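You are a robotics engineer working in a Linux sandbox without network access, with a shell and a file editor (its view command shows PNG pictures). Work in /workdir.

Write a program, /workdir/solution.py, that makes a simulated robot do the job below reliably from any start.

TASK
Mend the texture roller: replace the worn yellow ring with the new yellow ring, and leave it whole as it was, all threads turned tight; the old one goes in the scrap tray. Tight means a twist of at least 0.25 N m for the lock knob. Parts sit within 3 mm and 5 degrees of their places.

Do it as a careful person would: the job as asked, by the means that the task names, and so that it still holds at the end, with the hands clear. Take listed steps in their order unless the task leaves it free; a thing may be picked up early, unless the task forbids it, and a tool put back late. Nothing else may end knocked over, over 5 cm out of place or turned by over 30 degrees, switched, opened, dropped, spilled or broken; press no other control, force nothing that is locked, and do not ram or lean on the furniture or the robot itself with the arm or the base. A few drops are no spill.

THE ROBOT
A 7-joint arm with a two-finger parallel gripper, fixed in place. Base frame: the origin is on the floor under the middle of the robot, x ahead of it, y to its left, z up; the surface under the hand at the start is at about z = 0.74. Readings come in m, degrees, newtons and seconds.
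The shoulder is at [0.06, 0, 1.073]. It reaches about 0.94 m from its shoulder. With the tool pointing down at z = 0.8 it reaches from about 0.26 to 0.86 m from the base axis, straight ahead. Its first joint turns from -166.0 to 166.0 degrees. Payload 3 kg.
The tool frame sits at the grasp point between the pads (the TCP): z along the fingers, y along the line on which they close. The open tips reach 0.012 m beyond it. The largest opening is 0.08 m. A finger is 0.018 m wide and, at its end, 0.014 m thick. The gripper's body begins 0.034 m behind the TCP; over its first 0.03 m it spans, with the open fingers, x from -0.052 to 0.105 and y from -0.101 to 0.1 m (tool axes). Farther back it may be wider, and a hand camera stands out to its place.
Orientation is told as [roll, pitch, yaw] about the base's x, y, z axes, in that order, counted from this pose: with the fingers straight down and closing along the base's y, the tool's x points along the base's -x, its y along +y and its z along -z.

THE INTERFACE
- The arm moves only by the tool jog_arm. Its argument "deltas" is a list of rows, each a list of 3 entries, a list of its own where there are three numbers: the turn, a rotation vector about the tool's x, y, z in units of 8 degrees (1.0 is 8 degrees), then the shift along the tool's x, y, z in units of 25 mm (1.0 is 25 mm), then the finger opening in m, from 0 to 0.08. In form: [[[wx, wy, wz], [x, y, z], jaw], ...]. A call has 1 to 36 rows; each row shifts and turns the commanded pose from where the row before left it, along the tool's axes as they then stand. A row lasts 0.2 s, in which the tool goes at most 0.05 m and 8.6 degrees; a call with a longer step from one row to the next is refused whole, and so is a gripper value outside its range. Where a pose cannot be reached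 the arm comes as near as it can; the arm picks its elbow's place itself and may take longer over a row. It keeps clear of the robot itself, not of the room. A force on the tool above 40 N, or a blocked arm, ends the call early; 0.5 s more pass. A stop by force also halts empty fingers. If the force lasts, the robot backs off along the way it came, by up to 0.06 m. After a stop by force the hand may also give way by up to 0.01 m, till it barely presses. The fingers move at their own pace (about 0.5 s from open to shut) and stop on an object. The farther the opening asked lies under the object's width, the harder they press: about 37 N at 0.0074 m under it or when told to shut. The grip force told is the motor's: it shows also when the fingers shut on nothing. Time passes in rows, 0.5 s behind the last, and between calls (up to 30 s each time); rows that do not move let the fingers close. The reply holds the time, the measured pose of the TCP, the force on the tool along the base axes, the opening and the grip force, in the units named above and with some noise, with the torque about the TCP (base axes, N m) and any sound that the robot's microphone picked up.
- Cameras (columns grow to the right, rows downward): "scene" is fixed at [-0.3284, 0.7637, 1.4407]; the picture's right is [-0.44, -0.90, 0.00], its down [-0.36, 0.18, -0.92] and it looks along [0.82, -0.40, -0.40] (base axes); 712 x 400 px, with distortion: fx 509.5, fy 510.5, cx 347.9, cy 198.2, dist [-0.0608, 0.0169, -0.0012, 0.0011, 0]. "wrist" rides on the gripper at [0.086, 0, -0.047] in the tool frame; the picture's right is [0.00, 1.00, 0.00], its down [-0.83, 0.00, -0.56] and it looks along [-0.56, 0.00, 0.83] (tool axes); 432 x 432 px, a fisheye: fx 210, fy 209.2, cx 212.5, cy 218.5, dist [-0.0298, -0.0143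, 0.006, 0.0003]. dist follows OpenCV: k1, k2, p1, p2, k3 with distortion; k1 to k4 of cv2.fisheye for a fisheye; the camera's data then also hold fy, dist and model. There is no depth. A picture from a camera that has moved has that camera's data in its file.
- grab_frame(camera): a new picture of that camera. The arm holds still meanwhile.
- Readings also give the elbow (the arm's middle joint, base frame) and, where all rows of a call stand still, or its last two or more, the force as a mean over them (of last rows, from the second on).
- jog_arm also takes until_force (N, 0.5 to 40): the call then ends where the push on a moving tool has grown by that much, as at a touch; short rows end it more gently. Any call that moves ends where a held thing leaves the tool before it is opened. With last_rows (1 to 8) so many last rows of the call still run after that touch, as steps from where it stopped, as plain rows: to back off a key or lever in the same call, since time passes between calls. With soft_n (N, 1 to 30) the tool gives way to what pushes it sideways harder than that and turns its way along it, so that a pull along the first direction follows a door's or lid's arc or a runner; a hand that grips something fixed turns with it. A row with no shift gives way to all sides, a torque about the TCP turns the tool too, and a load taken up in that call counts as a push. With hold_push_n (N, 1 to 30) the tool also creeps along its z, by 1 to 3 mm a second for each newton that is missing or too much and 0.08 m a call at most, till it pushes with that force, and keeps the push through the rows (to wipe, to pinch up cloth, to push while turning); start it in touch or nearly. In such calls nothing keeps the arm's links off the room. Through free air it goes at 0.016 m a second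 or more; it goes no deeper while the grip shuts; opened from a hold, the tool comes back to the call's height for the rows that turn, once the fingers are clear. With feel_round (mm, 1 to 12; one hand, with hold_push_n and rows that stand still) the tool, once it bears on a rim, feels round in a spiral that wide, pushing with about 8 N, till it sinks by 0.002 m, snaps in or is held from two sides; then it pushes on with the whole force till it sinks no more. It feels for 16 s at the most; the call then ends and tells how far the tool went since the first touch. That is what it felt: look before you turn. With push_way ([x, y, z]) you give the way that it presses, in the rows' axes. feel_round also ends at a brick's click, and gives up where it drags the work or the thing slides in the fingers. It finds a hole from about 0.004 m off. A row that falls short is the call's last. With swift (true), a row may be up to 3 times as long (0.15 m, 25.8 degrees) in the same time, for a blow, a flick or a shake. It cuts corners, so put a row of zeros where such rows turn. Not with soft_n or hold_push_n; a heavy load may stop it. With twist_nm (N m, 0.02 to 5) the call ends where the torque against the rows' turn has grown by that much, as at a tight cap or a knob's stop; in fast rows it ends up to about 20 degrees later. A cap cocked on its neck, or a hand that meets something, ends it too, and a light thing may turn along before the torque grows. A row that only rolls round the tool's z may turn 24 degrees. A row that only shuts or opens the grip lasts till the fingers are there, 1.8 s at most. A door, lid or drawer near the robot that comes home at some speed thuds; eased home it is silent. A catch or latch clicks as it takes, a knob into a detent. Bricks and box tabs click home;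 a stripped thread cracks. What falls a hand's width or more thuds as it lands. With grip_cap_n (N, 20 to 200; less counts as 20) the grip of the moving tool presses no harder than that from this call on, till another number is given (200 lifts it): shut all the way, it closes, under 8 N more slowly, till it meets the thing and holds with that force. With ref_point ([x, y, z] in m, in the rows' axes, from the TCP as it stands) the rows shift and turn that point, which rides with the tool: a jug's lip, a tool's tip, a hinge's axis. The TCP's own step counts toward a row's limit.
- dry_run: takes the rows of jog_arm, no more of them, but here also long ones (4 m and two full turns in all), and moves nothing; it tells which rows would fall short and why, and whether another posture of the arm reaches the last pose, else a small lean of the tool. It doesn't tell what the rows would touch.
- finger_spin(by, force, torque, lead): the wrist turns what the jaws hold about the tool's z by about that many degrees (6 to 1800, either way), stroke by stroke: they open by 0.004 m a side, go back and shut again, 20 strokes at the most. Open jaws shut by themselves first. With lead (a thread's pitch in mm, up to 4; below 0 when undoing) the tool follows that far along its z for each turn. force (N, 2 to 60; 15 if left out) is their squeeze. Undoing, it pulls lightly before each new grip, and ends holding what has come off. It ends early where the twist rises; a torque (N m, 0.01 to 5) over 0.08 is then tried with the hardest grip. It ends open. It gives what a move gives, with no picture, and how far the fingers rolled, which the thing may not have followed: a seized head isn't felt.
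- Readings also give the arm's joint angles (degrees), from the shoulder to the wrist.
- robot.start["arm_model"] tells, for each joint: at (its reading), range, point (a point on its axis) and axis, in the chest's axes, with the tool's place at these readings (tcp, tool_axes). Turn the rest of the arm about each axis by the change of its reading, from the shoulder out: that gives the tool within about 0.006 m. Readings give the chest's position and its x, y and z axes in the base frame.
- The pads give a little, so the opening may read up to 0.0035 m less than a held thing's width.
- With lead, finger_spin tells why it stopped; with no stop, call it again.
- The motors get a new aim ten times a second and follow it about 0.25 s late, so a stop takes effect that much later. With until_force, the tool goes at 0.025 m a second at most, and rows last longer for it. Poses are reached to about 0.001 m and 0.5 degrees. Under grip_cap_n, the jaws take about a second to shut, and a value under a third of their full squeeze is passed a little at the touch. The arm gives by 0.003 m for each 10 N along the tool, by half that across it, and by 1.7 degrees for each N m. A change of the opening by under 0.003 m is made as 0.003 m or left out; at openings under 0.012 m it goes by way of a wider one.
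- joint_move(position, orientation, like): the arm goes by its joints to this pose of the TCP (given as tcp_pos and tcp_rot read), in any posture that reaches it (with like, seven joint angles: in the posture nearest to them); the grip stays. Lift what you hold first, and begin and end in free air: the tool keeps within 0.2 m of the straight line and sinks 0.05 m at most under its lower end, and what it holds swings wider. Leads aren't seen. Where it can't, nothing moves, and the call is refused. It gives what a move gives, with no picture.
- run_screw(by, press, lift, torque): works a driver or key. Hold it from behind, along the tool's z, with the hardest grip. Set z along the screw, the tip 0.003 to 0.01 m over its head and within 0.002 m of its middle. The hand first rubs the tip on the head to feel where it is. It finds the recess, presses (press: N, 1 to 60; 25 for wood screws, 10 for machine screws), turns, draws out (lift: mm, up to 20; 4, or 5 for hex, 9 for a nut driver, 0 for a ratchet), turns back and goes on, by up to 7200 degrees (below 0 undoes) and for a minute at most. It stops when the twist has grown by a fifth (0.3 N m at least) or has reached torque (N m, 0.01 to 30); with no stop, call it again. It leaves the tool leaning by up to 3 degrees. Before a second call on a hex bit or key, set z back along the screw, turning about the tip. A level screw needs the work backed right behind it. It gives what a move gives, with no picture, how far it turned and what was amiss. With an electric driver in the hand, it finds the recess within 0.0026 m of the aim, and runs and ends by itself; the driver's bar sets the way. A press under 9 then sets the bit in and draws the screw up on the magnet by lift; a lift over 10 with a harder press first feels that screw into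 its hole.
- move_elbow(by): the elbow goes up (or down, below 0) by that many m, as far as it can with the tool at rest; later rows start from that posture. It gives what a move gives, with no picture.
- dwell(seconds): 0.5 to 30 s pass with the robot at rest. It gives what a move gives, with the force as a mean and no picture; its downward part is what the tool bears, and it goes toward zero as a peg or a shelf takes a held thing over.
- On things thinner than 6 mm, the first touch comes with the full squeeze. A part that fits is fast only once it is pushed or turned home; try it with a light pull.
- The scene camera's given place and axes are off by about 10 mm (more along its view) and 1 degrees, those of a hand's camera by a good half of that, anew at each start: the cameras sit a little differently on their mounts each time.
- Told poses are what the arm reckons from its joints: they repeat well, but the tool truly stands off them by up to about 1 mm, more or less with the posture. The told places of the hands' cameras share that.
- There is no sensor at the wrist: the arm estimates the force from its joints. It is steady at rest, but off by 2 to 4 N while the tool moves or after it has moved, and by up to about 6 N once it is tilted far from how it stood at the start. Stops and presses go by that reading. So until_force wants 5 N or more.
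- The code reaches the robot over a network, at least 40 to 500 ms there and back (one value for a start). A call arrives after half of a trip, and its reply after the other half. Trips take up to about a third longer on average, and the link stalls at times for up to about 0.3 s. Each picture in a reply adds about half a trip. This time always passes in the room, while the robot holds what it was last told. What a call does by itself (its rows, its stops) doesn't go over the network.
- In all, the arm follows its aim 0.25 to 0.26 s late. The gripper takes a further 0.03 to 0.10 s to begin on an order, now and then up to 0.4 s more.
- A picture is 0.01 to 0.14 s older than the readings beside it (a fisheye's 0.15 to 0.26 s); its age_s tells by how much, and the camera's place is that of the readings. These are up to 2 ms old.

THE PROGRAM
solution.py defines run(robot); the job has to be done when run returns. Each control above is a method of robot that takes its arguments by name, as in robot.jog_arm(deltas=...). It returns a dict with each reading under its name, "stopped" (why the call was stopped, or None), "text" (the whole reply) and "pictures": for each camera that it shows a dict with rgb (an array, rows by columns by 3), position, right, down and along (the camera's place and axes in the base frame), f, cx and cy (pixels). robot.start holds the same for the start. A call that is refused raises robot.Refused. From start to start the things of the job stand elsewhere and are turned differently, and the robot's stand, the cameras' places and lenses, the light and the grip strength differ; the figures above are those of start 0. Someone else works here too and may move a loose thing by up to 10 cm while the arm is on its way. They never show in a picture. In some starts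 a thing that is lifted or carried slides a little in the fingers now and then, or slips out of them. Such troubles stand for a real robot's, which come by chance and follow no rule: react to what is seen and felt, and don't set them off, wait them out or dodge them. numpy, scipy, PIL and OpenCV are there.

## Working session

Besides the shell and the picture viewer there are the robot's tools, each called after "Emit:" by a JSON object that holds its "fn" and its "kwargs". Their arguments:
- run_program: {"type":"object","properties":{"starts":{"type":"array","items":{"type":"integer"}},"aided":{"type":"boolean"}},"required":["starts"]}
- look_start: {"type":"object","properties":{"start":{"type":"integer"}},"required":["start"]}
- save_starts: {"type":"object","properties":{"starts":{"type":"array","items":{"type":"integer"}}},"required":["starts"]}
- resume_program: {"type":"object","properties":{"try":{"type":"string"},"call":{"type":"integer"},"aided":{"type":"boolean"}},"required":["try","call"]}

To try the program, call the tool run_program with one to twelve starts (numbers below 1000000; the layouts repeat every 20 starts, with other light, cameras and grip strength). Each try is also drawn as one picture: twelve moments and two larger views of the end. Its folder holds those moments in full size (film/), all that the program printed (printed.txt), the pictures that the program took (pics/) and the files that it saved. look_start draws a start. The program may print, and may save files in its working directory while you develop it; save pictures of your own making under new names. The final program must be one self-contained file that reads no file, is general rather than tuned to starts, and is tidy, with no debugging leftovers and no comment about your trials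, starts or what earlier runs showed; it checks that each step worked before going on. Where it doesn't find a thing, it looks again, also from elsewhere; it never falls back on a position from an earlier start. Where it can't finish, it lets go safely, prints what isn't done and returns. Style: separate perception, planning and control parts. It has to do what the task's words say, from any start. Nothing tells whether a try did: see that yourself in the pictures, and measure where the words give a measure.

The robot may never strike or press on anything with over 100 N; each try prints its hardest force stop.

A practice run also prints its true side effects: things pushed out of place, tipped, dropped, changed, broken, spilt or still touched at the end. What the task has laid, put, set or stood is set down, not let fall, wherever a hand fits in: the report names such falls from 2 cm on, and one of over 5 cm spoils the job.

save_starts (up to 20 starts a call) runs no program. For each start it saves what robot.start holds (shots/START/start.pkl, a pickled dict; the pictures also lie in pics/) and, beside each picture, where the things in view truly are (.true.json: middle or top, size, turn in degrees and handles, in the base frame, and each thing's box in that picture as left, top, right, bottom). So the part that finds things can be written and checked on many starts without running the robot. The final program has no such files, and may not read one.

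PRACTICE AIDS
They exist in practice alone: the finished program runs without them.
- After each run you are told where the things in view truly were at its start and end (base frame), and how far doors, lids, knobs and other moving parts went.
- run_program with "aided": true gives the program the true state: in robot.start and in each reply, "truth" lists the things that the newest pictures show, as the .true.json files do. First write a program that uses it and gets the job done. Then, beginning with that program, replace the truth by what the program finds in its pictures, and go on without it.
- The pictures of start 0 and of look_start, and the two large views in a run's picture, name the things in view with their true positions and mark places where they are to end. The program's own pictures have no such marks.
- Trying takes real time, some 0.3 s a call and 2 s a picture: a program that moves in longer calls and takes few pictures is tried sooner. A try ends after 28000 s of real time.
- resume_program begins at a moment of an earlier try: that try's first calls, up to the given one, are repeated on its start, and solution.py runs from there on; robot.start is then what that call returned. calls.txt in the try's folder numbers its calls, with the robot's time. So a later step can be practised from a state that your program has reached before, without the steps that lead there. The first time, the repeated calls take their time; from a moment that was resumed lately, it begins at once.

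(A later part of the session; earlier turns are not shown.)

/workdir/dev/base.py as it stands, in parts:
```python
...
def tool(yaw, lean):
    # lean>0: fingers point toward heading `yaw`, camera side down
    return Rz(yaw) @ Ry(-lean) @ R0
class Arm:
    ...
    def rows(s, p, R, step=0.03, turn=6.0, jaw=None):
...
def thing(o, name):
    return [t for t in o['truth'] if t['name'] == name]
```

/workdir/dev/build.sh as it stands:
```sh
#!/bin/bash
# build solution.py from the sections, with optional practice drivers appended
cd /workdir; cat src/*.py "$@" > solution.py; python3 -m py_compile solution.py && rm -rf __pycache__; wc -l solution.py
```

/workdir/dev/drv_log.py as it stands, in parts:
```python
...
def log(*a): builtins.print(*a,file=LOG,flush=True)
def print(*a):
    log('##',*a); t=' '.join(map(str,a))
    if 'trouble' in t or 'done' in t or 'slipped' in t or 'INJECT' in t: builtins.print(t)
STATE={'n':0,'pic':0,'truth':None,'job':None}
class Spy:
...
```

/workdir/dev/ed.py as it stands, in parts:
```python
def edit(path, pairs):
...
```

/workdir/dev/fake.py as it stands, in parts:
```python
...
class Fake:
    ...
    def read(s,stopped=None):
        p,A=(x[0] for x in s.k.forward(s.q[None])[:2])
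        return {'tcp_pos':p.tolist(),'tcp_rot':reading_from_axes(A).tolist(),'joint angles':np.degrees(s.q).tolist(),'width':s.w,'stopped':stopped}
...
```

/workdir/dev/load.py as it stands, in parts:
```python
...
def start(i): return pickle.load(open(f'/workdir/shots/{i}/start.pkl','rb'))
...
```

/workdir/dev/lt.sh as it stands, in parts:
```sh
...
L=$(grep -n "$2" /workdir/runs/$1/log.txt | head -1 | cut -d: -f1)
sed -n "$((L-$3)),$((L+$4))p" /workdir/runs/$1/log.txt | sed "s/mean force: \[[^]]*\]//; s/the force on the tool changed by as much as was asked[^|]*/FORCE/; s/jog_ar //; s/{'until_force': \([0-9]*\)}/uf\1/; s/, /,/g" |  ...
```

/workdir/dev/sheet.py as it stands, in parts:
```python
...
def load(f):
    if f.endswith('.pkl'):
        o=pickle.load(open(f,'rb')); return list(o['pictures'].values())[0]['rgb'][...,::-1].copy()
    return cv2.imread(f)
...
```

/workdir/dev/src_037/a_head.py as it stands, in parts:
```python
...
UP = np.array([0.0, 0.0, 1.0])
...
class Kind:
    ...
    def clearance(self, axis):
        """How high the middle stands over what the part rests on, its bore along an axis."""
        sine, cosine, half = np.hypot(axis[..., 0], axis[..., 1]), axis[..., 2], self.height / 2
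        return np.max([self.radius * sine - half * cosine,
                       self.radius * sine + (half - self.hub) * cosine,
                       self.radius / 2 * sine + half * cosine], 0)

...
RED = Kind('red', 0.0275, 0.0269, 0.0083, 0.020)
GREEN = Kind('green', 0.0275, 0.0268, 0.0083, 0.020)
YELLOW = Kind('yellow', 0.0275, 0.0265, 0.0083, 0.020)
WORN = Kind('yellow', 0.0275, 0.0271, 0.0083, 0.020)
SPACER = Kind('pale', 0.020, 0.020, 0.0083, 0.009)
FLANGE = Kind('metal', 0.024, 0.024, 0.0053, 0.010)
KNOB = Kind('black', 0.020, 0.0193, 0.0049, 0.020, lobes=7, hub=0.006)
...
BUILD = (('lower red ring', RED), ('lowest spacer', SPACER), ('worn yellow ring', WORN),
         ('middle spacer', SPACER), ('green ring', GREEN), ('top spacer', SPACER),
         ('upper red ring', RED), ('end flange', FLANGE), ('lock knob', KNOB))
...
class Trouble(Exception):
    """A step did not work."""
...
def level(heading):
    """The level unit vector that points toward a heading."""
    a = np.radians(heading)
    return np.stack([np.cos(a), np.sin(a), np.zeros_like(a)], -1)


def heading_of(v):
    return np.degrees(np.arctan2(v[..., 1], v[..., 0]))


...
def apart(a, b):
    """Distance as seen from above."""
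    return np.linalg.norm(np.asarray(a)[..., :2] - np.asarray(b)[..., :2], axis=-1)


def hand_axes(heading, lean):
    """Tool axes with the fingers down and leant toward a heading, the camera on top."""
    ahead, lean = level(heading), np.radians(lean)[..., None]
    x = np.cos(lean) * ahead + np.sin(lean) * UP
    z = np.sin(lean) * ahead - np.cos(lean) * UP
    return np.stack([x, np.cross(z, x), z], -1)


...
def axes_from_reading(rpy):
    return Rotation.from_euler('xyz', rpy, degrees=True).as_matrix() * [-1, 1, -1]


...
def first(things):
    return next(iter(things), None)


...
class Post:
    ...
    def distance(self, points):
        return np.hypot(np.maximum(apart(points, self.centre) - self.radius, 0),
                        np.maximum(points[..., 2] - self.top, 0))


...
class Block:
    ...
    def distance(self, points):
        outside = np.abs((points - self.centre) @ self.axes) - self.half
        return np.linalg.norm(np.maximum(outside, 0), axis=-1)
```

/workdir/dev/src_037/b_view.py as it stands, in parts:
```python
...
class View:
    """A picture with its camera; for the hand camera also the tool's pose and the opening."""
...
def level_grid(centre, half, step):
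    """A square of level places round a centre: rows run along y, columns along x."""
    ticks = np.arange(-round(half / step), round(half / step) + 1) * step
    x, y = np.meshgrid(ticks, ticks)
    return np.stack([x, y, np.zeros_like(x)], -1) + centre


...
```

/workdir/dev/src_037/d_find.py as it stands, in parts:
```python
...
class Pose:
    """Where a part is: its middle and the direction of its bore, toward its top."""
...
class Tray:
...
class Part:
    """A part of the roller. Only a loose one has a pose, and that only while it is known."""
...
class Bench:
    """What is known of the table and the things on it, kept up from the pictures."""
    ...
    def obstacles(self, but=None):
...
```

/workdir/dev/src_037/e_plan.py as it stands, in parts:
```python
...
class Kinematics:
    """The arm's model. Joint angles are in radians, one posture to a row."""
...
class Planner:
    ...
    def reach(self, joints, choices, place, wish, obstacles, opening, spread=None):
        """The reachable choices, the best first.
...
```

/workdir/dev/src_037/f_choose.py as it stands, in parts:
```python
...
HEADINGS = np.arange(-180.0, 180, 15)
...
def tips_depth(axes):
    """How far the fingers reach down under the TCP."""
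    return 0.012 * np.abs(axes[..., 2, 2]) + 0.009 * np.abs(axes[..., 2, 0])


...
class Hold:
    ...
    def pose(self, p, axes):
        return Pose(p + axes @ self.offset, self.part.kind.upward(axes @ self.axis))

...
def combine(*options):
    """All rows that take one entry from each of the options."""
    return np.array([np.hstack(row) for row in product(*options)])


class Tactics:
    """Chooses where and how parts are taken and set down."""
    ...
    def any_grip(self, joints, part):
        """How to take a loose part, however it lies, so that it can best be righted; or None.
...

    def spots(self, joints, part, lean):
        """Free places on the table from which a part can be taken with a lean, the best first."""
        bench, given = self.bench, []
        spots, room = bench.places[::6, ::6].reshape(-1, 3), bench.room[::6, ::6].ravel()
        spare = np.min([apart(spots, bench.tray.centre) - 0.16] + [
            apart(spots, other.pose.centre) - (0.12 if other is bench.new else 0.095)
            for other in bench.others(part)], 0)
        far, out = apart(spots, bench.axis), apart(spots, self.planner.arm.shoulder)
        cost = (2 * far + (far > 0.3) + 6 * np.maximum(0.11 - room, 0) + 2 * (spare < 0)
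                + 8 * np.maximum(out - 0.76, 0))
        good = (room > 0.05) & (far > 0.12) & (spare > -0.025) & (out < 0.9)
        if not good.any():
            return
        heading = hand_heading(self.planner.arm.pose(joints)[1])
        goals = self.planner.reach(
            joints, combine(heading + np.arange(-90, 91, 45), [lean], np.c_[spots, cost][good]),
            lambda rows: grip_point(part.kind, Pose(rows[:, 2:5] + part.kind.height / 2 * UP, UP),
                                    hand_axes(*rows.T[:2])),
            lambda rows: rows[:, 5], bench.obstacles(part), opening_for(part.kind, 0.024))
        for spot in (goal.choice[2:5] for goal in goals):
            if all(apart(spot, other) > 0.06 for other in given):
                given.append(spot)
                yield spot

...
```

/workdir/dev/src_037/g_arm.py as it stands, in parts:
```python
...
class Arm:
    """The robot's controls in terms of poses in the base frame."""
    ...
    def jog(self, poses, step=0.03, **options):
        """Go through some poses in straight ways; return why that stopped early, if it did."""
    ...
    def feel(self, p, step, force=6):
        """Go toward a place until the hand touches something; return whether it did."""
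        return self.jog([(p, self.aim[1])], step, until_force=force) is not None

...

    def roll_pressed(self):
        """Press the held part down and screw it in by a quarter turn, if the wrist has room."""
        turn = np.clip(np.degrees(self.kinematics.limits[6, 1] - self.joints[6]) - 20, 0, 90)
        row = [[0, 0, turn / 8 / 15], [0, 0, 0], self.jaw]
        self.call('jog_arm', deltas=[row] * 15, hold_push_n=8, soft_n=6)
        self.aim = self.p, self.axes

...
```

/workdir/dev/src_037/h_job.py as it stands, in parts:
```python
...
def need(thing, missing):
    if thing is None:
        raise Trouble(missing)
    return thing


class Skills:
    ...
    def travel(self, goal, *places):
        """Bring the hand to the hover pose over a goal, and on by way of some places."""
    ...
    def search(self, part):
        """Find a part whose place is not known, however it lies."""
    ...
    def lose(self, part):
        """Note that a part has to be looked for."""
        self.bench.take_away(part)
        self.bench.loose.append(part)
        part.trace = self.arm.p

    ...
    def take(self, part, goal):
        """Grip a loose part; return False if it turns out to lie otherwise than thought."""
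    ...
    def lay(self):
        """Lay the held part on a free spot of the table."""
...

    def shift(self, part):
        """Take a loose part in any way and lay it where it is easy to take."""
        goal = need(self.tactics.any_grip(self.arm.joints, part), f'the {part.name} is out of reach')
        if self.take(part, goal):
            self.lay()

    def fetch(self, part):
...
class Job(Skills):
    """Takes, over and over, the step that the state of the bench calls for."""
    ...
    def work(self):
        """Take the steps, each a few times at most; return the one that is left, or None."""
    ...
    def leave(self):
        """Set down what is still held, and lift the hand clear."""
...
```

View /workdir/view/z.png

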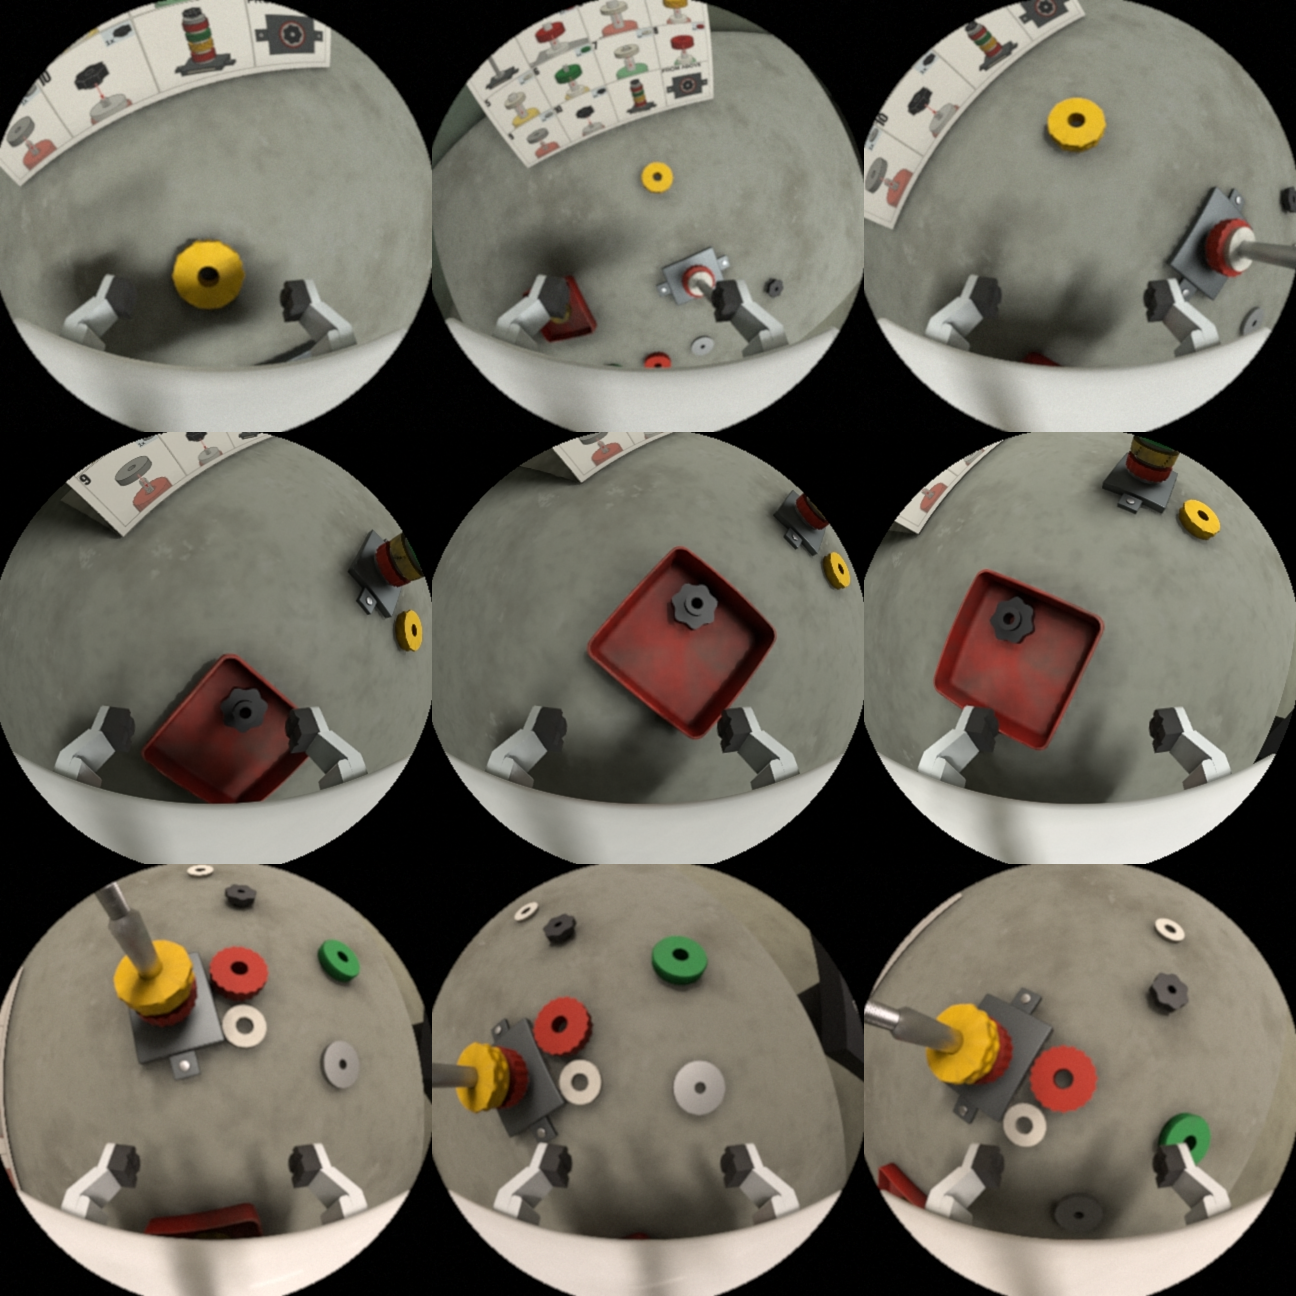

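```bash
cd /workdir; cat > /tmp/e1.py <<'EOF'
exec(open('/workdir/dev/ed.py').read())
edit('f_choose.py',[('''    def spots(self, joints, part, lean):
''','''    def press(self, joints, part):
        """How to set the tips of the shut fingers on top of a loose part, or None."""
        top = part.pose.centre + part.kind.clearance(-part.pose.axis) * UP
        inward = level(heading_of(self.planner.arm.shoulder - top))

        def place(rows):
            axes = hand_axes(*rows.T[:2])
            return (top + rows[:, 2:] * inward - 0.012 * axes[..., 2] * [1, 1, 0]
                    + tips_depth(axes)[:, None] * UP)

        return first(self.planner.reach(
            joints, combine(HEADINGS, np.arange(0, 61, 15), [0, 0.6 * part.kind.radius]), place,
            lambda rows: 0.01 * rows[:, 1] + 60 * rows[:, 2], self.bench.obstacles(part), 0.0,
            spread=[5, 3, 0.002]))

    def way_out(self, part):
        """The slide over the table that gives a loose part more room, or brings it within reach."""
        bench, centre = self.bench, part.pose.centre
        slides = np.vstack([far * level(HEADINGS) for far in (0.03, 0.05, 0.07)])
        ways = centre + np.linspace(0, 1, 8)[:, None, None] * slides
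        gaps = np.min([thing.distance(ways) for thing in bench.obstacles(part)], 0)
        off_table = apart(ways[-1, :, None], bench.places[bench.room > 0.03]).min(1)
        return slides[np.argmin(
            np.maximum(apart(ways[-1], self.planner.arm.shoulder), 0.8) - np.minimum(gaps[-1], 0.06)
            + 0.3 * off_table + (gaps.min(0) < np.minimum(gaps[0], part.kind.radius) - 0.002))]

    def spots(self, joints, part, lean):
''')])
edit('g_arm.py',[('''    def roll_pressed(self):
''','''    def slide_pressed(self, shift):
        """Slide the hand sideways while it keeps pressing down."""
        self.jog([(self.aim[0] + shift, self.aim[1])], 0.004, hold_push_n=8,
                 push_way=(-UP @ self.axes).tolist())
        self.aim = self.p, self.axes

    def roll_pressed(self):
''')])
edit('h_job.py',[('''        goal = need(self.tactics.any_grip(self.arm.joints, part), f'the {part.name} is out of reach')
        if self.take(part, goal):
            self.lay()
''','''        goal = self.tactics.any_grip(self.arm.joints, part)
        if goal is None:
            self.drag(part)
            raise Trouble(f'the fingers could not get round the {part.name}')
        if self.take(part, goal):
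            self.lay()
'''),('''    def shift(self, part):
''','''    def drag(self, part):
        """Set the fingertips on a loose part and slide it to where it may be gripped."""
        arm, slide = self.arm, self.tactics.way_out(part)
        goal = need(self.tactics.press(arm.joints, part), f'the {part.name} is out of reach')
        self.travel(goal, goal.p + 0.03 * UP)
        self.lose(part)
        if arm.feel(goal.p - 0.006 * UP, 0.002):
            arm.slide_pressed(slide)
        arm.slide(arm.aim[0] + 0.04 * UP)

    def shift(self, part):
''')])
EOF
python3 /tmp/e1.py; cat dev/load.py; grep -n "calibrate" runs/035_start400/log.txt runs/037_start452/log.txt runs/037_start444/log.txt; tail -3 runs/035_start400/calls.txt runs/037_start452/calls.txt runs/037_start444/calls.txt | cut -c1-200
```

```text
import glob, json, pickle, sys, numpy as np, cv2
np.set_printoptions(precision=4,suppress=True,linewidth=200)
SRC=''.join(open(f).read() for f in sorted(glob.glob('/workdir/src/*.py')))
exec(compile(SRC,'src','exec'))
def layout(i):
    t={}
    for cam in('scene','wrist'):
        for x in json.load(open(f'/workdir/shots/{i}/pics/000_{cam}.true.json'))['things']: t.setdefault(x['name'],x)
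    return t
def start(i): return pickle.load(open(f'/workdir/shots/{i}/start.pkl','rb'))
def load_views(f):
    out=[]
    for d in pickle.load(open(f,'rb')):
        v=View.__new__(View); v.__dict__.update(d); out.append(v)
    return out
SURV={s:f'/workdir/runs/00{6 if s in (0,5,10,13) else 7}_start{s}/views.pkl' for s in (0,5,10,13,9,15,18,4)}
def calibrated(s):
    import os
    V=load_views(SURV[s]); f=f'/workdir/dev/cal{s}.pkl'
    for v in V: v._edges={}
    if not os.path.exists(f): pickle.dump(calibrate(V),open(f,'wb'))
    m,P=pickle.load(open(f,'rb'))
    for v in V: v.correct(m); v.mask_hand()
    return V,m,P
def snap(run,i,m):
    o=pickle.load(open(glob.glob(f'/workdir/runs/{run}/snap_{i:03d}_*.pkl')[0],'rb')); s=start(9)
    R=axes_from_reading(s['tcp_rot']); oo,A=View(s['pictures']['wrist']).told
    v=View(o['pictures']['wrist'],(R.T@(oo-s['tcp_pos']),R.T@A),o['state']['width']); v.correct(m); v.mask_hand(); return v,o
runs/035_start400/log.txt:25:     calibrate [ 3.4   1.   -6.89] [ 0.15 -0.48 -0.71] (4s)
runs/037_start452/log.txt:25:     calibrate [ 1.35  4.65 -1.4 ] [ 0.15  0.23 -0.14] (3s)
runs/037_start444/log.txt:25:     calibrate [-1.17  0.   -1.89] [-0.6   0.11 -0.21] (4s)tail: option used in invalid context -- 3
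```

```bash
cd /workdir; cat > dev/mkstate.py <<'EOF'
"""mkstate.py RUN:CALL:STACK[:scrapped] ... -> dev/drv_state.py (resume with the bench set from the truth)"""
exec(open('/workdir/dev/load.py').read())
import re,base64,zlib
S=[]
for a in sys.argv[1:]:
    run,call,stack,*scr=a.split(':'); call=int(call); L=open(f'/workdir/runs/{run}/log.txt').read()
    m=np.array([float(x) for x in re.findall(r'-?[\d.]+',re.search(r'calibrate (\[.*\])',L).group(1))]); m[:3]/=1e3; m[3:]=np.radians(m[3:])
    T={}
    for f in sorted(glob.glob(f'/workdir/runs/{run}/v*.pkl')):
        if int(f[-7:-4])<=call:
            d,t,h=pickle.load(open(f,'rb')); tool=d['tool']
            for x in t or []: T[x['name']]=x
    s=start(int(run.split('start')[1])%20); R=axes_from_reading(s['tcp_rot']); o,A=View(s['pictures']['wrist']).told
    b=pickle.load(open(f'/workdir/runs/{run}/bench.pkl','rb')); b['room']=b['room'].astype(np.float32); b['places']=None
    S.append(dict(p=tool[0],bench=b,m=m,T=T,stack=int(stack),scr=bool(scr),model=s['arm_model'],chest=s['chest position'],cam=(R.T@(o-s['tcp_pos']),R.T@A)))
    print(run,{k:(v.get('centre'),v.get('tilt')) for k,v in T.items()})
open('/workdir/dev/drv_state.py','w').write('''
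import base64,zlib
STATES=pickle.loads(zlib.decompress(base64.b64decode(%r)))
def run(robot):
    s=min(STATES,key=lambda s:np.linalg.norm(s['p']-robot.start['tcp_pos'])); spy=Spy(robot)
    def init(arm,robot):
        arm.robot,arm.reading=robot,robot.start; arm.kinematics=Kinematics({'arm_model':s['model'],'chest position':s['chest'],**robot.start})
        arm.aim=arm.p,arm.axes; arm.jaw=min(arm.width,.08); arm.held_width=0.; arm.camera_error=s['m']; arm.camera_on_tool=s['cam']
    Arm.__init__=init
    STATE['job']=job=Job(spy); d=s['bench']
    b=Bench.__new__(Bench); b.axis=d['axis']; b.fixed=[globals()[n](**k) for n,k in d['fixed']]; b.places=level_grid(b.axis,0.4,0.004); b.room=d['room']
    b.tray=Tray(**d['tray']); old=[Part(n,k) for n,k in BUILD]; b.worn=old[2]; b.new=Part('new yellow ring',YELLOW)
    b.wanted=[b.new if p is b.worn else p for p in old]; b.stack=(b.wanted if s['scr'] else old)[:s['stack']]
    b.loose=[p for p in old+[b.new] if p not in b.stack]; free=[t for t in s['T'].values() if 'centre' in t and apart(np.array(t['centre']),b.axis)>0.02]
    for p in b.loose:
        key={RED:'red ring',GREEN:'green',YELLOW:'new yellow',WORN:'worn',SPACER:'spacer',FLANGE:'flange',KNOB:'knob'}[p.kind]
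        c=[t for t in free if key in t['name']]; t=min(c,key=lambda t:apart(np.array(t['centre']),b.axis)); free.remove(t)
        p.pose=Pose(np.array(t['centre']),-UP if p.kind.hub and t.get('tilt',0)>90 else UP)
    job.bench=b; job.tactics=Tactics(job.planner,b); job.scrapped=s['scr']
    steps=[0]; nxt=Job.next_step
    def limited(self):
        steps[0]+=1; return nxt(self) if steps[0]<=%d else None
    Job.next_step=limited
    try:
        left=job.work(); job.leave(); print('done' if left is None else f'not done: {left}')
    except Exception: log(traceback.format_exc()); raise
'''%(base64.b64encode(zlib.compress(pickle.dumps(S))).decode(),6))
EOF
python3 dev/mkstate.py 035_start400:165:2:s 037_start452:52:8 037_start444:240:3:s; for r in 035_start400 037_start452 037_start444; do tail -n 4 runs/$r/calls.txt | cut -c1-150; done; dev/build.sh dev/drv_log.py dev/drv_state.py
```

```text
035_start400 {'red ring': ([0.574, 0.199, 0.75], 0), 'white spacer': ([0.719, 0.007, 0.744], 0), 'new yellow ring': ([0.921, 0.348, 0.75], 0), 'green ring': ([0.501, 0.271, 0.75], 0), 'end flange': ([0.645, 0.128, 0.745], 0), 'lock knob': ([0.814, 0.031, 0.75], 0), 'worn yellow ring': ([0.612, 0.43, 0.754], 0), 'scrap tray': ([0.612, 0.428, 0.757], 0), 'leaflet': ([1.066, 0.521, 0.873], 0)}
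037_start452 {'red ring': ([0.251, -0.605, 0.863], 0), 'white spacer': ([0.251, -0.605, 0.848], 0), 'new yellow ring': ([0.211, -0.524, 0.75], 0), 'green ring': ([0.251, -0.605, 0.834], 0), 'end flange': ([0.251, -0.605, 0.878], 0), 'lock knob': ([0.453, -0.466, 0.754], 180), 'worn yellow ring': ([0.251, -0.605, 0.805], 0), 'scrap tray': ([0.464, -0.434, 0.757], 0), 'leaflet': ([0.488, -0.87, 0.873], 0)}
037_start444 {'red ring': ([0.261, -0.494, 0.75], 0), 'white spacer': ([0.09, -0.645, 0.744], 0), 'new yellow ring': ([0.322, -0.534, 0.805], 0), 'green ring': ([0.162, -0.405, 0.75], 0), 'end flange': ([0.283, -0.357, 0.745], 0), 'lock knob': ([0.139, -0.553, 0.75], 0), 'worn yellow ring': ([0.533, -0.364, 0.754], 0), 'scrap tray': ([0.534, -0.364, 0.757], 0), 'leaflet': ([0.588, -0.816, 0.873], 0)}
164 549.2 s dwell
165 549.2 s grab_frame
166 562.3 s jog_arm
167 563.3 s jog_arm
51 314.6 s dwell
52 315.0 s grab_frame
53 346.9 s jog_arm
54 348.1 s jog_arm
239 716.0 s dwell
240 716.1 s grab_frame
241 747.4 s jog_arm
242 748.4 s jog_arm
2160 solution.py
```

```bash
cd /workdir; python3 - <<'EOF'
s=open('dev/mkstate.py').read()
s=s.replace("for x in t or []: T[x['name']]=x","""if t:
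                for n in {x['name'] for x in t}:
                    now=[x for x in t if x['name']==n]; old=[x for x in T.values() if x['name']==n and 'centre' in x and all(np.linalg.norm(np.subtract(x['centre'],y['centre']))>0.005 for y in now)]
                    T={k:v for k,v in T.items() if v['name']!=n}
                    for i,x in enumerate((now+old)[:{'white spacer':3,'red ring':2}.get(n,1)]): T[n+str(i)]=x""")
open('dev/mkstate.py','w').write(s)
EOF
python3 dev/mkstate.py 035_start400:165:2:s 037_start452:52:8 037_start444:240:3:s;  dev/build.sh dev/drv_log.py dev/drv_state.py
```

```text
2160 solution.pyTraceback (most recent call last):
  File "/workdir/dev/mkstate.py", line 14, in <module>
    now=[x for x in t if x['name']==n]; old=[x for x in T.values() if x['name']==n and 'centre' in x and all(np.linalg.norm(np.subtract(x['centre'],y['centre']))>0.005 for y in now)]
                                                                                                         ~~~^^^^^^^^^^^^^^^^^^^^^^^^^^^^^^^^^^^^^^^^^^^^^^^^^^^^^^^^^^^^^^^^^^^^^^^^^
  File "/workdir/dev/mkstate.py", line 14, in <genexpr>
    now=[x for x in t if x['name']==n]; old=[x for x in T.values() if x['name']==n and 'centre' in x and all(np.linalg.norm(np.subtract(x['centre'],y['centre']))>0.005 for y in now)]
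                                                                                                                                                    ~^^^^^^^^^^
KeyError: 'centre'
```

Emit:
{"fn": "resume_program", "kwargs": {"try": "035_start400", "call": 165, "aided": true}}

```text
start 400: the program crashed; ended at 549 s after 0 calls; force stops 0; side effects: none; picture: runs/038_start400/film.png
truly, at the start (base frame, m): red ring middle [0.781, 0.216, 0.776], turned -45.0 degrees; white spacer middle [0.781, 0.216, 0.79], turned -45.0 degrees; new yellow ring middle [0.865, 0.35, 0.75], turned 142.0 degrees; white spacer middle [0.781, 0.216, 0.819], turned -45.0 degrees; green ring middle [0.781, 0.216, 0.834], turned -45.0 degrees; white spacer middle [0.781, 0.216, 0.848], turned -45.0 degrees; red ring middle [0.781, 0.216, 0.863], turned -45.0 degrees; end flange middle [0.781, 0.216, 0.878], turned -45.0 degrees; lock knob middle [0.781, 0.216, 0.893], turned -45.0 degrees; worn yellow ring middle [0.781, 0.216, 0.805], turned -45.0 degrees; scrap tray top [0.612, 0.428, 0.744], turned -45.0 degrees
truly, at the end (base frame, m): red ring middle [0.781, 0.216, 0.776], turned -45.0 degrees; white spacer middle [0.781, 0.216, 0.79], turned -45.0 degrees; new yellow ring middle [0.921, 0.348, 0.75], turned 136.0 degrees; white spacer middle [0.6, 0.007, 0.744], turned -90.0 degrees; green ring middle [0.501, 0.271, 0.75], turned -45.0 degrees; white spacer middle [0.719, 0.007, 0.744], turned -60.0 degrees; red ring middle [0.574, 0.199, 0.75], turned -90.0 degrees; end flange middle [0.645, 0.128, 0.745], turned -45.0 degrees; lock knob middle [0.814, 0.031, 0.75], turned -20.0 degrees; worn yellow ring middle [0.612, 0.43, 0.754],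 turned 165.0 degrees; scrap tray top [0.612, 0.428, 0.744], turned -45.0 degrees; scrap tray middle [0.612, 0.428, 0.757], turned -45.0 degrees; leaflet middle [1.066, 0.521, 0.873], turned -46.0 degrees
Traceback (most recent call last):
  File "solution.py", line 2151, in run
    c=[t for t in free if key in t['name']]; t=min(c,key=lambda t:apart(np.array(t['centre']),b.axis)); free.remove(t)
                                               ~~~^^^^^^^^^^^^^^^^^^^^^^^^^^^^^^^^^^^^^^^^^^^^^^^^^^^^
ValueError: min() iterable argument is empty
```

```bash
cd /workdir; sed -i "s/now=\[x for x in t if x\['name'\]==n\]/now=[x for x in t if x['name']==n and 'centre' in x]/" dev/mkstate.py
python3 dev/mkstate.py 035_start400:165:2:s 037_start452:52:8 037_start444:240:3:s;  dev/build.sh dev/drv_log.py dev/drv_state.py
```

```text
035_start400 {'green ring0': ([0.501, 0.271, 0.75], 0), 'worn yellow ring0': ([0.612, 0.43, 0.754], 0), 'scrap tray0': ([0.612, 0.428, 0.757], 0), 'new yellow ring0': ([0.921, 0.348, 0.75], 0), 'end flange0': ([0.645, 0.128, 0.745], 0), 'white spacer0': ([0.781, 0.216, 0.79], 0), 'white spacer1': ([0.6, 0.007, 0.744], 0), 'white spacer2': ([0.719, 0.007, 0.744], 0), 'lock knob0': ([0.814, 0.031, 0.75], 0), 'leaflet0': ([1.066, 0.521, 0.873], 0), 'red ring0': ([0.781, 0.216, 0.776], 0), 'red ring1': ([0.574, 0.199, 0.75], 0)}
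037_start452 {'leaflet0': ([0.488, -0.87, 0.873], 0), 'green ring0': ([0.251, -0.605, 0.834], 0), 'worn yellow ring0': ([0.251, -0.605, 0.805], 0), 'scrap tray0': ([0.464, -0.434, 0.757], 0), 'new yellow ring0': ([0.211, -0.524, 0.75], 0), 'end flange0': ([0.251, -0.605, 0.878], 0), 'white spacer0': ([0.251, -0.605, 0.79], 0), 'white spacer1': ([0.251, -0.605, 0.819], 0), 'white spacer2': ([0.251, -0.605, 0.848], 0), 'lock knob0': ([0.453, -0.466, 0.754], 180), 'red ring0': ([0.251, -0.605, 0.776], 0), 'red ring1': ([0.251, -0.605, 0.863], 0)}
037_start444 {'leaflet0': ([0.588, -0.816, 0.873], 0), 'green ring0': ([0.162, -0.405, 0.75], 0), 'worn yellow ring0': ([0.533, -0.364, 0.754], 0), 'scrap tray0': ([0.534, -0.364, 0.757], 0), 'new yellow ring0': ([0.322, -0.534, 0.805], 0), 'end flange0': ([0.283, -0.357, 0.745], 0), 'white spacer0': ([0.322, -0.534, 0.79], 0), 'white spacer1': ([0.307, -0.463, 0.744], 180), 'white spacer2': ([0.09, -0.645, 0.744], 0), 'lock knob0': ([0.139, -0.553, 0.75], 0), 'red ring0': ([0.322, -0.534, 0.776], 0), 'red ring1': ([0.261, -0.494, 0.75], 0)}
2160 solution.py
```

Emit:
{"fn": "resume_program", "kwargs": {"try": "035_start400", "call": 165, "aided": true}}

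```text
start 400: the program ran to its end; ended at 566 s after 2 calls; force stops 0; side effects: none; picture: runs/039_start400/film.png
truly, at the start (base frame, m): red ring middle [0.781, 0.216, 0.776], turned -45.0 degrees; white spacer middle [0.781, 0.216, 0.79], turned -45.0 degrees; new yellow ring middle [0.865, 0.35, 0.75], turned 142.0 degrees; white spacer middle [0.781, 0.216, 0.819], turned -45.0 degrees; green ring middle [0.781, 0.216, 0.834], turned -45.0 degrees; white spacer middle [0.781, 0.216, 0.848], turned -45.0 degrees; red ring middle [0.781, 0.216, 0.863], turned -45.0 degrees; end flange middle [0.781, 0.216, 0.878], turned -45.0 degrees; lock knob middle [0.781, 0.216, 0.893], turned -45.0 degrees; worn yellow ring middle [0.781, 0.216, 0.805], turned -45.0 degrees; scrap tray top [0.612, 0.428, 0.744], turned -45.0 degrees
truly, at the end (base frame, m): red ring middle [0.781, 0.216, 0.776], turned -45.0 degrees; white spacer middle [0.781, 0.216, 0.79], turned -45.0 degrees; new yellow ring middle [0.921, 0.348, 0.75], turned 136.0 degrees; white spacer middle [0.6, 0.007, 0.744], turned -90.0 degrees; green ring middle [0.501, 0.271, 0.75], turned -45.0 degrees; white spacer middle [0.719, 0.007, 0.744], turned -60.0 degrees; red ring middle [0.574, 0.199, 0.75], turned -90.0 degrees; end flange middle [0.645, 0.128, 0.745], turned -45.0 degrees; lock knob middle [0.814, 0.031, 0.75], turned -20.0 degrees; worn yellow ring middle [0.612, 0.43, 0.754], turned 165.0 degrees; scrap tray top [0.612, 0.428, 0.744], turned -45.0 degrees; scrap tray middle [0.612, 0.428, 0.757], turned -45.0 degrees; leaflet middle [1.066, 0.521, 0.873], turned -46.0 degrees
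  trouble: the new yellow ring is out of reach
  trouble: the new yellow ring is out of reach
  trouble: the new yellow ring is out of reach
  trouble: the new yellow ring is out of reach
  trouble: the new yellow ring is out of reach
not done: put on the new yellow ring
```

Emit:
{"fn": "resume_program", "kwargs": {"try": "037_start452", "call": 52, "aided": true}}

```text
start 452: the program ran to its end; ended at 558 s after 75 calls; force stops 0; side effects: none; picture: runs/040_start452/film.png
truly, at the start (base frame, m): red ring middle [0.251, -0.605, 0.776], turned -135.0 degrees; white spacer middle [0.251, -0.605, 0.79], turned -135.0 degrees; new yellow ring middle [0.211, -0.524, 0.75], turned 44.0 degrees; white spacer middle [0.251, -0.605, 0.819], turned -135.0 degrees; green ring middle [0.251, -0.605, 0.834], turned -135.0 degrees; white spacer middle [0.251, -0.605, 0.848], turned -135.0 degrees; red ring middle [0.251, -0.605, 0.863], turned -135.0 degrees; end flange middle [0.251, -0.605, 0.878], turned -135.0 degrees; lock knob middle [0.251, -0.605, 0.893], turned -135.0 degrees; worn yellow ring middle [0.251, -0.605, 0.805], turned -135.0 degrees; scrap tray top [0.463, -0.435, 0.744], turned -135.0 degrees
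truly, at the end (base frame, m): 
  trouble: the fingers could not get round the lock knob
done
```

Emit:
{"fn": "resume_program", "kwargs": {"try": "037_start444", "call": 240, "aided": true}}

```text
start 444: the program ran to its end; ended at 913 s after 85 calls; force stops 0; side effects: none; picture: runs/041_start444/film.png
truly, at the start (base frame, m): red ring middle [0.322, -0.534, 0.776], turned -135.0 degrees; white spacer middle [0.322, -0.534, 0.79], turned -135.0 degrees; new yellow ring middle [0.368, -0.654, 0.75], turned 145.0 degrees; white spacer middle [0.322, -0.534, 0.819], turned -135.0 degrees; green ring middle [0.322, -0.534, 0.834], turned -135.0 degrees; white spacer middle [0.322, -0.534, 0.848], turned -135.0 degrees; red ring middle [0.322, -0.534, 0.863], turned -135.0 degrees; end flange middle [0.322, -0.534, 0.878], turned -135.0 degrees; lock knob middle [0.322, -0.534, 0.893], turned -135.0 degrees; worn yellow ring middle [0.322, -0.534, 0.805], turned -135.0 degrees; scrap tray top [0.534, -0.364, 0.744], turned -135.0 degrees
truly, at the end (base frame, m): red ring middle [0.322, -0.534, 0.776], turned -135.0 degrees; white spacer middle [0.322, -0.534, 0.79], turned -135.0 degrees; new yellow ring middle [0.322, -0.534, 0.805], turned 115.0 degrees; white spacer middle [0.321, -0.534, 0.819], turned 6.0 degrees; green ring middle [0.321, -0.533, 0.834], turned 135.0 degrees; white spacer middle [0.322, -0.534, 0.848], turned -90.0 degrees; red ring middle [0.261, -0.494, 0.75], turned -140.0 degrees; end flange middle [0.283, -0.357, 0.745], turned -165.0 degrees; lock knob middle [0.139, -0.553, 0.75], turned -125.0 degrees; worn yellow ring middle [0.533, -0.364, 0.754], turned -24.0 degrees; scrap tray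 top [0.534, -0.364, 0.744], turned -135.0 degrees; scrap tray middle [0.534, -0.364, 0.757], turned -135.0 degrees; leaflet middle [0.588, -0.816, 0.873], turned -149.0 degrees
  trouble: the fingers could not get round the middle spacer
done
```

```bash
cd /workdir; grep -v "fit_disc pin" runs/040_start452/log.txt | sed "s/mean force: \[[^]]*\]//; s/the force on the tool changed by as much as was asked[^|]*/FORCE/" | cut -c1-200 | head -70; echo ======; grep -v "fit_disc pin" runs/041_start444/log.txt | sed "s/mean force: \[[^]]*\]//; s/the force on the tool changed by as much as was asked[^|]*/FORCE/"| cut -c1-200 | head -40
```

```text
-- call 0
## lay the lock knob straight
     plan first NONE
     plan first NONE
     plan press [-134.632   13.615    0.   ] cost 1.06 [ 0.455 -0.464  0.778] [-60.  39.  12. 111. -38.  36. -64.]
1 jog_ar 4  t325 [0.4247, -0.3826, 0.9395] [-0.1, 34.9, 70.1] F [-2.0, 0.1, -1.5] w 0.0798   
2 jog_ar 10  t328 [0.4545, -0.4637, 0.8081] [-0.1, 13.7, 45.4] F [-1.0, 0.5, -2.4] w 0.0   
3 jog_ar 18 {'until_force': 6} t332 [0.4548, -0.4636, 0.7779] [-0.1, 13.6, 45.4] F [0.0, -0.8, 1.6] w 0.0 stopped in row 17: FORCE
4 jog_ar 8 {'hold_push_n': 8} t335 [0.463, -0.4365, 0.7778] [-0.4, 13.7, 45.4] F [-1.1, -3.3, 7.1] w 0.0   
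5 jog_ar 2  t336 [0.4626, -0.4342, 0.8141] [0.2, 13.5, 45.5] F [1.1, 0.1, -0.3] w 0.0   
##   trouble: the fingers could not get round the lock knob
-- call 5
## look for the lock knob
     plan looks_down [240.453  35.      0.   ] cost 0.17 [ 0.476 -0.426  1.022] [-51.  10.  14. 117. -45.  58. -71.]
6 jog_ar 1  t338 [0.4629, -0.4342, 0.814] [0.2, 13.5, 45.5] F [1.0, -0.3, -0.4] w 0.065   
7 jog_ar 5  t340 [0.4621, -0.4334, 0.9396] [0.2, 13.5, 45.6] F [-1.8, -1.8, 0.0] w 0.065   
8 jog_ar 4  t341 [0.4763, -0.4257, 1.0215] [-0.1, 35.2, 60.1] F [-0.9, 0.8, -0.6] w 0.08   
10 PICTURE [-53.  10.  16. 116. -46.  58. -70.]
     spot_part lock knob: ['[ 0.4611 -0.4388  0.75  ] tilt 0 lock knob err [-0.9 -0.8 -4. ] tilt 180', '[ 0.4612 -0.4386  0.75  ] tilt 180 lock knob err [-0.8 -0.6 -4. ] tilt 180'] (11s)
     plan looks_down [255.058  35.      0.   ] cost 0.17 [ 0.501 -0.45   0.842] [-45.  31.   3. 114. -65.  36. -62.]
11 jog_ar 7  t357 [0.5017, -0.4499, 0.8424] [-0.3, 35.3, 74.8] F [-2.5, 0.0, -1.7] w 0.08   
13 PICTURE [-52.  31.  11. 114. -70.  39. -60.]
     plan looks_down [255.073  35.      0.   ] cost 0.08 [ 0.52  -0.36   0.842] [-41.  26.   9. 121. -66.  41. -54.]
14 jog_ar 4  t360 [0.5003, -0.4491, 0.9388] [-0.3, 35.1, 74.9] F [-1.8, 0.2, -0.6] w 0.08   
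15 jog_ar 8  t363 [0.52, -0.3592, 0.8416] [-0.3, 35.3, 74.8] F [-1.6, 0.3, -1.0] w 0.08   
17 PICTURE [-47.  27.  15. 121. -69.  43. -52.]
     plan looks_down [240.073  35.      0.   ] cost 0.09 [ 0.438 -0.361  0.842] [-50.  21.  13. 130. -64.  45. -45.]
18 jog_ar 4  t367 [0.52, -0.3592, 0.9392] [-0.3, 35.2, 74.9] F [-2.1, 0.7, -1.2] w 0.08   
19 jog_ar 7  t369 [0.438, -0.3612, 0.8415] [-0.1, 35.5, 60.2] F [-1.5, -1.0, -0.2] w 0.08   
21 PICTURE [-51.  21.  15. 130. -65.  46. -44.]
     pin_down lock knob True [ 0.4613 -0.4387  0.7539] tilt 180 lock knob err [-0.7 -0.7 -0.1] tilt 180 (76s)
-- call 21
## lay the lock knob straight
     plan first [-91.056 -30.      0.   ] cost 19.39 [ 0.461 -0.441  0.763] [ -60.   48.    8.   93.   13.   64. -150.]
22 jog_ar 4  t402 [0.4378, -0.3606, 0.9389] [-0.2, 35.3, 59.8] F [-0.8, -1.3, 0.1] w 0.08   
23 jog_ar 15  t406 [0.4617, -0.441, 0.8219] [0.0, -29.8, 89.0] F [-1.1, 1.0, 0.4] w 0.064   
25 PICTURE [ -72.   44.   23.   95.    3.   67. -142.]
     fit_disc confirm black 0.42 moved [-0.1 -0.2  0. ] tilt 180.0 lock knob err [-0.8 -0.9 -0.1] tilt 180 
     fit_disc confirm black 0.21 moved [  1.2 -10.8   0. ] tilt 0.0 lock knob err [  0.5 -11.7  -0.1] tilt 180 
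     spot_part lock knob: ['[ 0.4612 -0.4411  0.75  ] tilt 0 lock knob err [-0.8 -3.1 -4. ] tilt 180', '[ 0.4611 -0.4349  0.75  ] tilt 180 lock knob err [-0.9  3.1 -4. ] tilt 180'] (6s)
-- call 25
## lay the lock knob straight
     plan first [-92.007  -3.64    0.   ] cost 3.36 [ 0.461 -0.441  0.757] [ -56.   39.    7.  113.   -4.   31. -134.]
26 jog_ar 4  t420 [0.4611, -0.4405, 0.9401] [0.0, -29.6, 88.9] F [-0.4, -0.6, -0.8] w 0.064   
27 jog_ar 9  t422 [0.4613, -0.441, 0.8171] [0.1, -3.3, 87.9] F [0.0, -0.3, -0.4] w 0.064   
29 PICTURE [ -67.   33.   19.  115.  -14.   37. -128.]
     fit_disc confirm black 0.40 moved [-0.   0.6  0. ] tilt 0.0 lock knob err [-0.8 -2.5 -4. ] tilt 180 
     fit_disc confirm black 0.44 moved [0.3 4.6 0. ] tilt 180.0 lock knob err [-0.5  2.2 -4. ] tilt 180 
30 jog_ar 15 {'until_force': 6} t430 [0.462, -0.441, 0.7567] [0.0, -3.3, 87.9] F [0.1, -1.0, 1.8] w 0.0639   
31 jog_ar 1  t431 [0.4605, -0.4412, 0.7568] [0.0, -3.8, 87.9] F [0.0, -0.3, 0.9] w 0.064   
32 jog_ar 1  t432 [0.4607, -0.441, 0.7568] [0.0, -3.8, 87.9] F [0.1, -0.3, 0.7] w 0.064   
33 jog_ar 1 {'grip_cap_n': 40} t434 [0.4609, -0.4408, 0.7572] [0.0, -3.7, 87.9] F [0.0, -0.8, 3.0] w 0.0389   
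     plan spots [222.894   0.      0.067] cost 0.52 [ 0.067 -0.621  0.756] [ -94.   42.    4.  109.   -6.   30. -129.]
     plan bring [207.894  -3.7  ] cost 0.16 [ 0.066 -0.621  0.757] [ -92.   42.    2.  107.    3.   33. -121.]
     plan bring [222.894  -3.7  ] cost 0.16 [ 0.066 -0.621  0.757] [ -92.   42.    2.  107.    3.   34. -135.]
     plan bring [192.894  -3.7  ] cost 0.18 [ 0.066 -0.621  0.757] [ -92.   41.    2.  108.    4.   31. -107.]
     plan bring [237.894  -3.7  ] cost 0.18 [ 0.066 -0.621  0.757] [ -98.   43.    9.  106.   -7.   35. -144.]
     plan bring [177.894  -3.7  ] cost 0.22 [ 0.066 -0.621  0.757] [-89.  41.  -1. 109.   8.  30. -95.]
     plan bring [252.894  -3.7  ] cost 0.22 [ 0.066 -0.621  0.757] [-100.   43.   11.  106.  -11.   36. -156.]
     plan bring [162.894  -3.7  ] cost 0.26 [ 0.066 -0.621  0.757] [-86.  41.  -4. 110.  12.  29. -82.]
     plan bring [267.894  -3.7  ] cost 0.27 [ 0.066 -0.621  0.757] [ -90.   42.    0.  106.    0.   36. -178.]
     plan bring [147.894  -3.7  ] cost 0.32 [ 0.066 -0.621  0.757] [-83.  41.  -7. 110.  16.  28. -70.]
     plan bring [282.894  -3.7  ] cost 0.32 [ 0.066 -0.622  0.757] [ -89.   42.   -0.  106.   -1.   36. -191.]
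     low_route None 
     low_route None 
     low_route None 
     low_route None 
     low_route None 
     low_route None 
     low_route None 
======
-- call 0
## put on the middle spacer
     plan grip NONE
     plan first NONE
     plan first NONE
     plan press [-122.196   27.047    0.012] cost 2.04 [ 0.304 -0.448  0.763] [-53.  29.  -8. 131. -72.  21. -48.]
1 jog_ar 4  t727 [0.2601, -0.445, 0.9399] [0.1, 35.1, 75.4] F [0.8, -0.8, -0.4] w 0.0797   
2 jog_ar 6  t729 [0.2601, -0.4455, 0.9802] [-0.2, 0.0, 75.4] F [0.1, -2.4, 2.4] w 0.0   
3 joint_ 0  t731 [0.3045, -0.4481, 0.9801] [0.1, -0.1, 57.8] F [-0.9, -1.6, 0.4] w 0.0   [ -28.    1.  -34.  132.    0.   47. -120.]
4 jog_ar 9  t733 [0.3036, -0.4481, 0.7941] [0.0, 27.3, 57.7] F [0.8, -2.5, 1.6] w 0.0   
5 jog_ar 18 {'until_force': 6} t737 [0.3033, -0.448, 0.7638] [0.0, 27.2, 57.9] F [0.1, -1.5, 1.2] w 0.0 stopped in row 17: FORCE
6 jog_ar 18 {'hold_push_n': 8} t742 [0.3545, -0.3999, 0.7636] [-0.2, 27.3, 57.7] F [-1.2, -5.2, 7.9] w 0.0   
7 jog_ar 2  t742 [0.3533, -0.399, 0.8011] [0.0, 27.2, 57.9] F [0.5, -0.9, -0.3] w 0.0   
##   trouble: the fingers could not get round the middle spacer
-- call 7
## look for the middle spacer
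     plan looks_down [237.9  35.    0. ] cost 0.26 [ 0.327 -0.412  1.022] [-38.  -9. -10. 140. -49.  49. -73.]
8 jog_ar 1  t744 [0.3534, -0.3992, 0.801] [0.0, 27.2, 57.9] F [0.7, -0.8, -0.3] w 0.0654   
9 jog_ar 5  t745 [0.3538, -0.3994, 0.9368] [0.1, 27.2, 57.9] F [0.6, -1.8, -0.9] w 0.0654   
10 jog_ar 3  t746 [0.3255, -0.4119, 1.0192] [-0.1, 34.8, 57.9] F [1.2, -1.0, -1.2] w 0.08   
12 PICTURE [-19. -10. -29. 140. -52.  51. -71.]
     spot_part middle spacer: ['[ 0.3564 -0.415   0.7445] tilt 0 white spacer err [-0.6 -0.   0.5] tilt 180'] (5s)
     plan looks_down [223.014  35.      0.   ] cost 0.27 [ 0.442 -0.412  0.842] [-22.  28. -18. 119. -38.  46. -52.]
13 jog_ar 9  t757 [0.4416, -0.4122, 0.8397] [0.2, 34.9, 43.1] F [1.2, -2.4, 0.7] w 0.08   
15 PICTURE [-17.  30. -23. 120. -34.  44. -54.]
     plan looks_down [208.086  35.      0.   ] cost 0.13 [ 0.411 -0.337  0.842] [-22.  22. -13. 127. -33.  53. -38.]
16 jog_ar 4  t760 [0.4408, -0.4123, 0.9375] [0.3, 34.8, 43.2] F [0.7, -2.8, 0.6] w 0.08   
17 jog_ar 7  t762 [0.411, -0.3367, 0.8394] [0.1, 35.0, 27.9] F [1.6, -2.1, 0.4] w 0.08   
19 PICTURE [-13.  23. -22. 128. -29.  51. -40.]
     plan looks_down [192.9  35.    0. ] cost 0.13 [ 0.339 -0.399  0.842] [-34.  23. -12. 126. -31.  55. -36.]
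20 jog_ar 4  t764 [0.4105, -0.3371, 0.9371] [0.1, 34.8, 28.0] F [1.5, -3.8, 0.8] w 0.08   
21 jog_ar 8  t766 [0.3387, -0.3989, 0.8389] [0.1, 35.0, 12.9] F [1.8, -2.9, 0.2] w 0.08   
23 PICTURE [-20.  25. -26. 127. -24.  53. -41.]
     pin_down middle spacer True [ 0.3566 -0.4151  0.7445] tilt 0 white spacer err [-0.4 -0.1  0.5] tilt 180 (5s)
-- call 23
## put on the middle spacer
     plan grip [-120.   46.] cost 2.23 [ 0.358 -0.413  0.756] [-46.  33.   0. 129. -86.  44. -26.]
     plan first [81.173  9.446  0.   ] cost 0.48 [ 0.356 -0.416  0.755] [-47.  32.  -8. 127.  22.  30.  26.]
     plan first [81.662  9.114  0.   ] cost 0.48 [ 0.356 -0.416  0.755] [-46.  32.  -8. 127.  22.  30.  25.]
24 jog_ar 4  t777 [0.3385, -0.399, 0.9372] [0.2, 34.9, 13.0] F [0.8, -2.7, 0.7] w 0.08   
```

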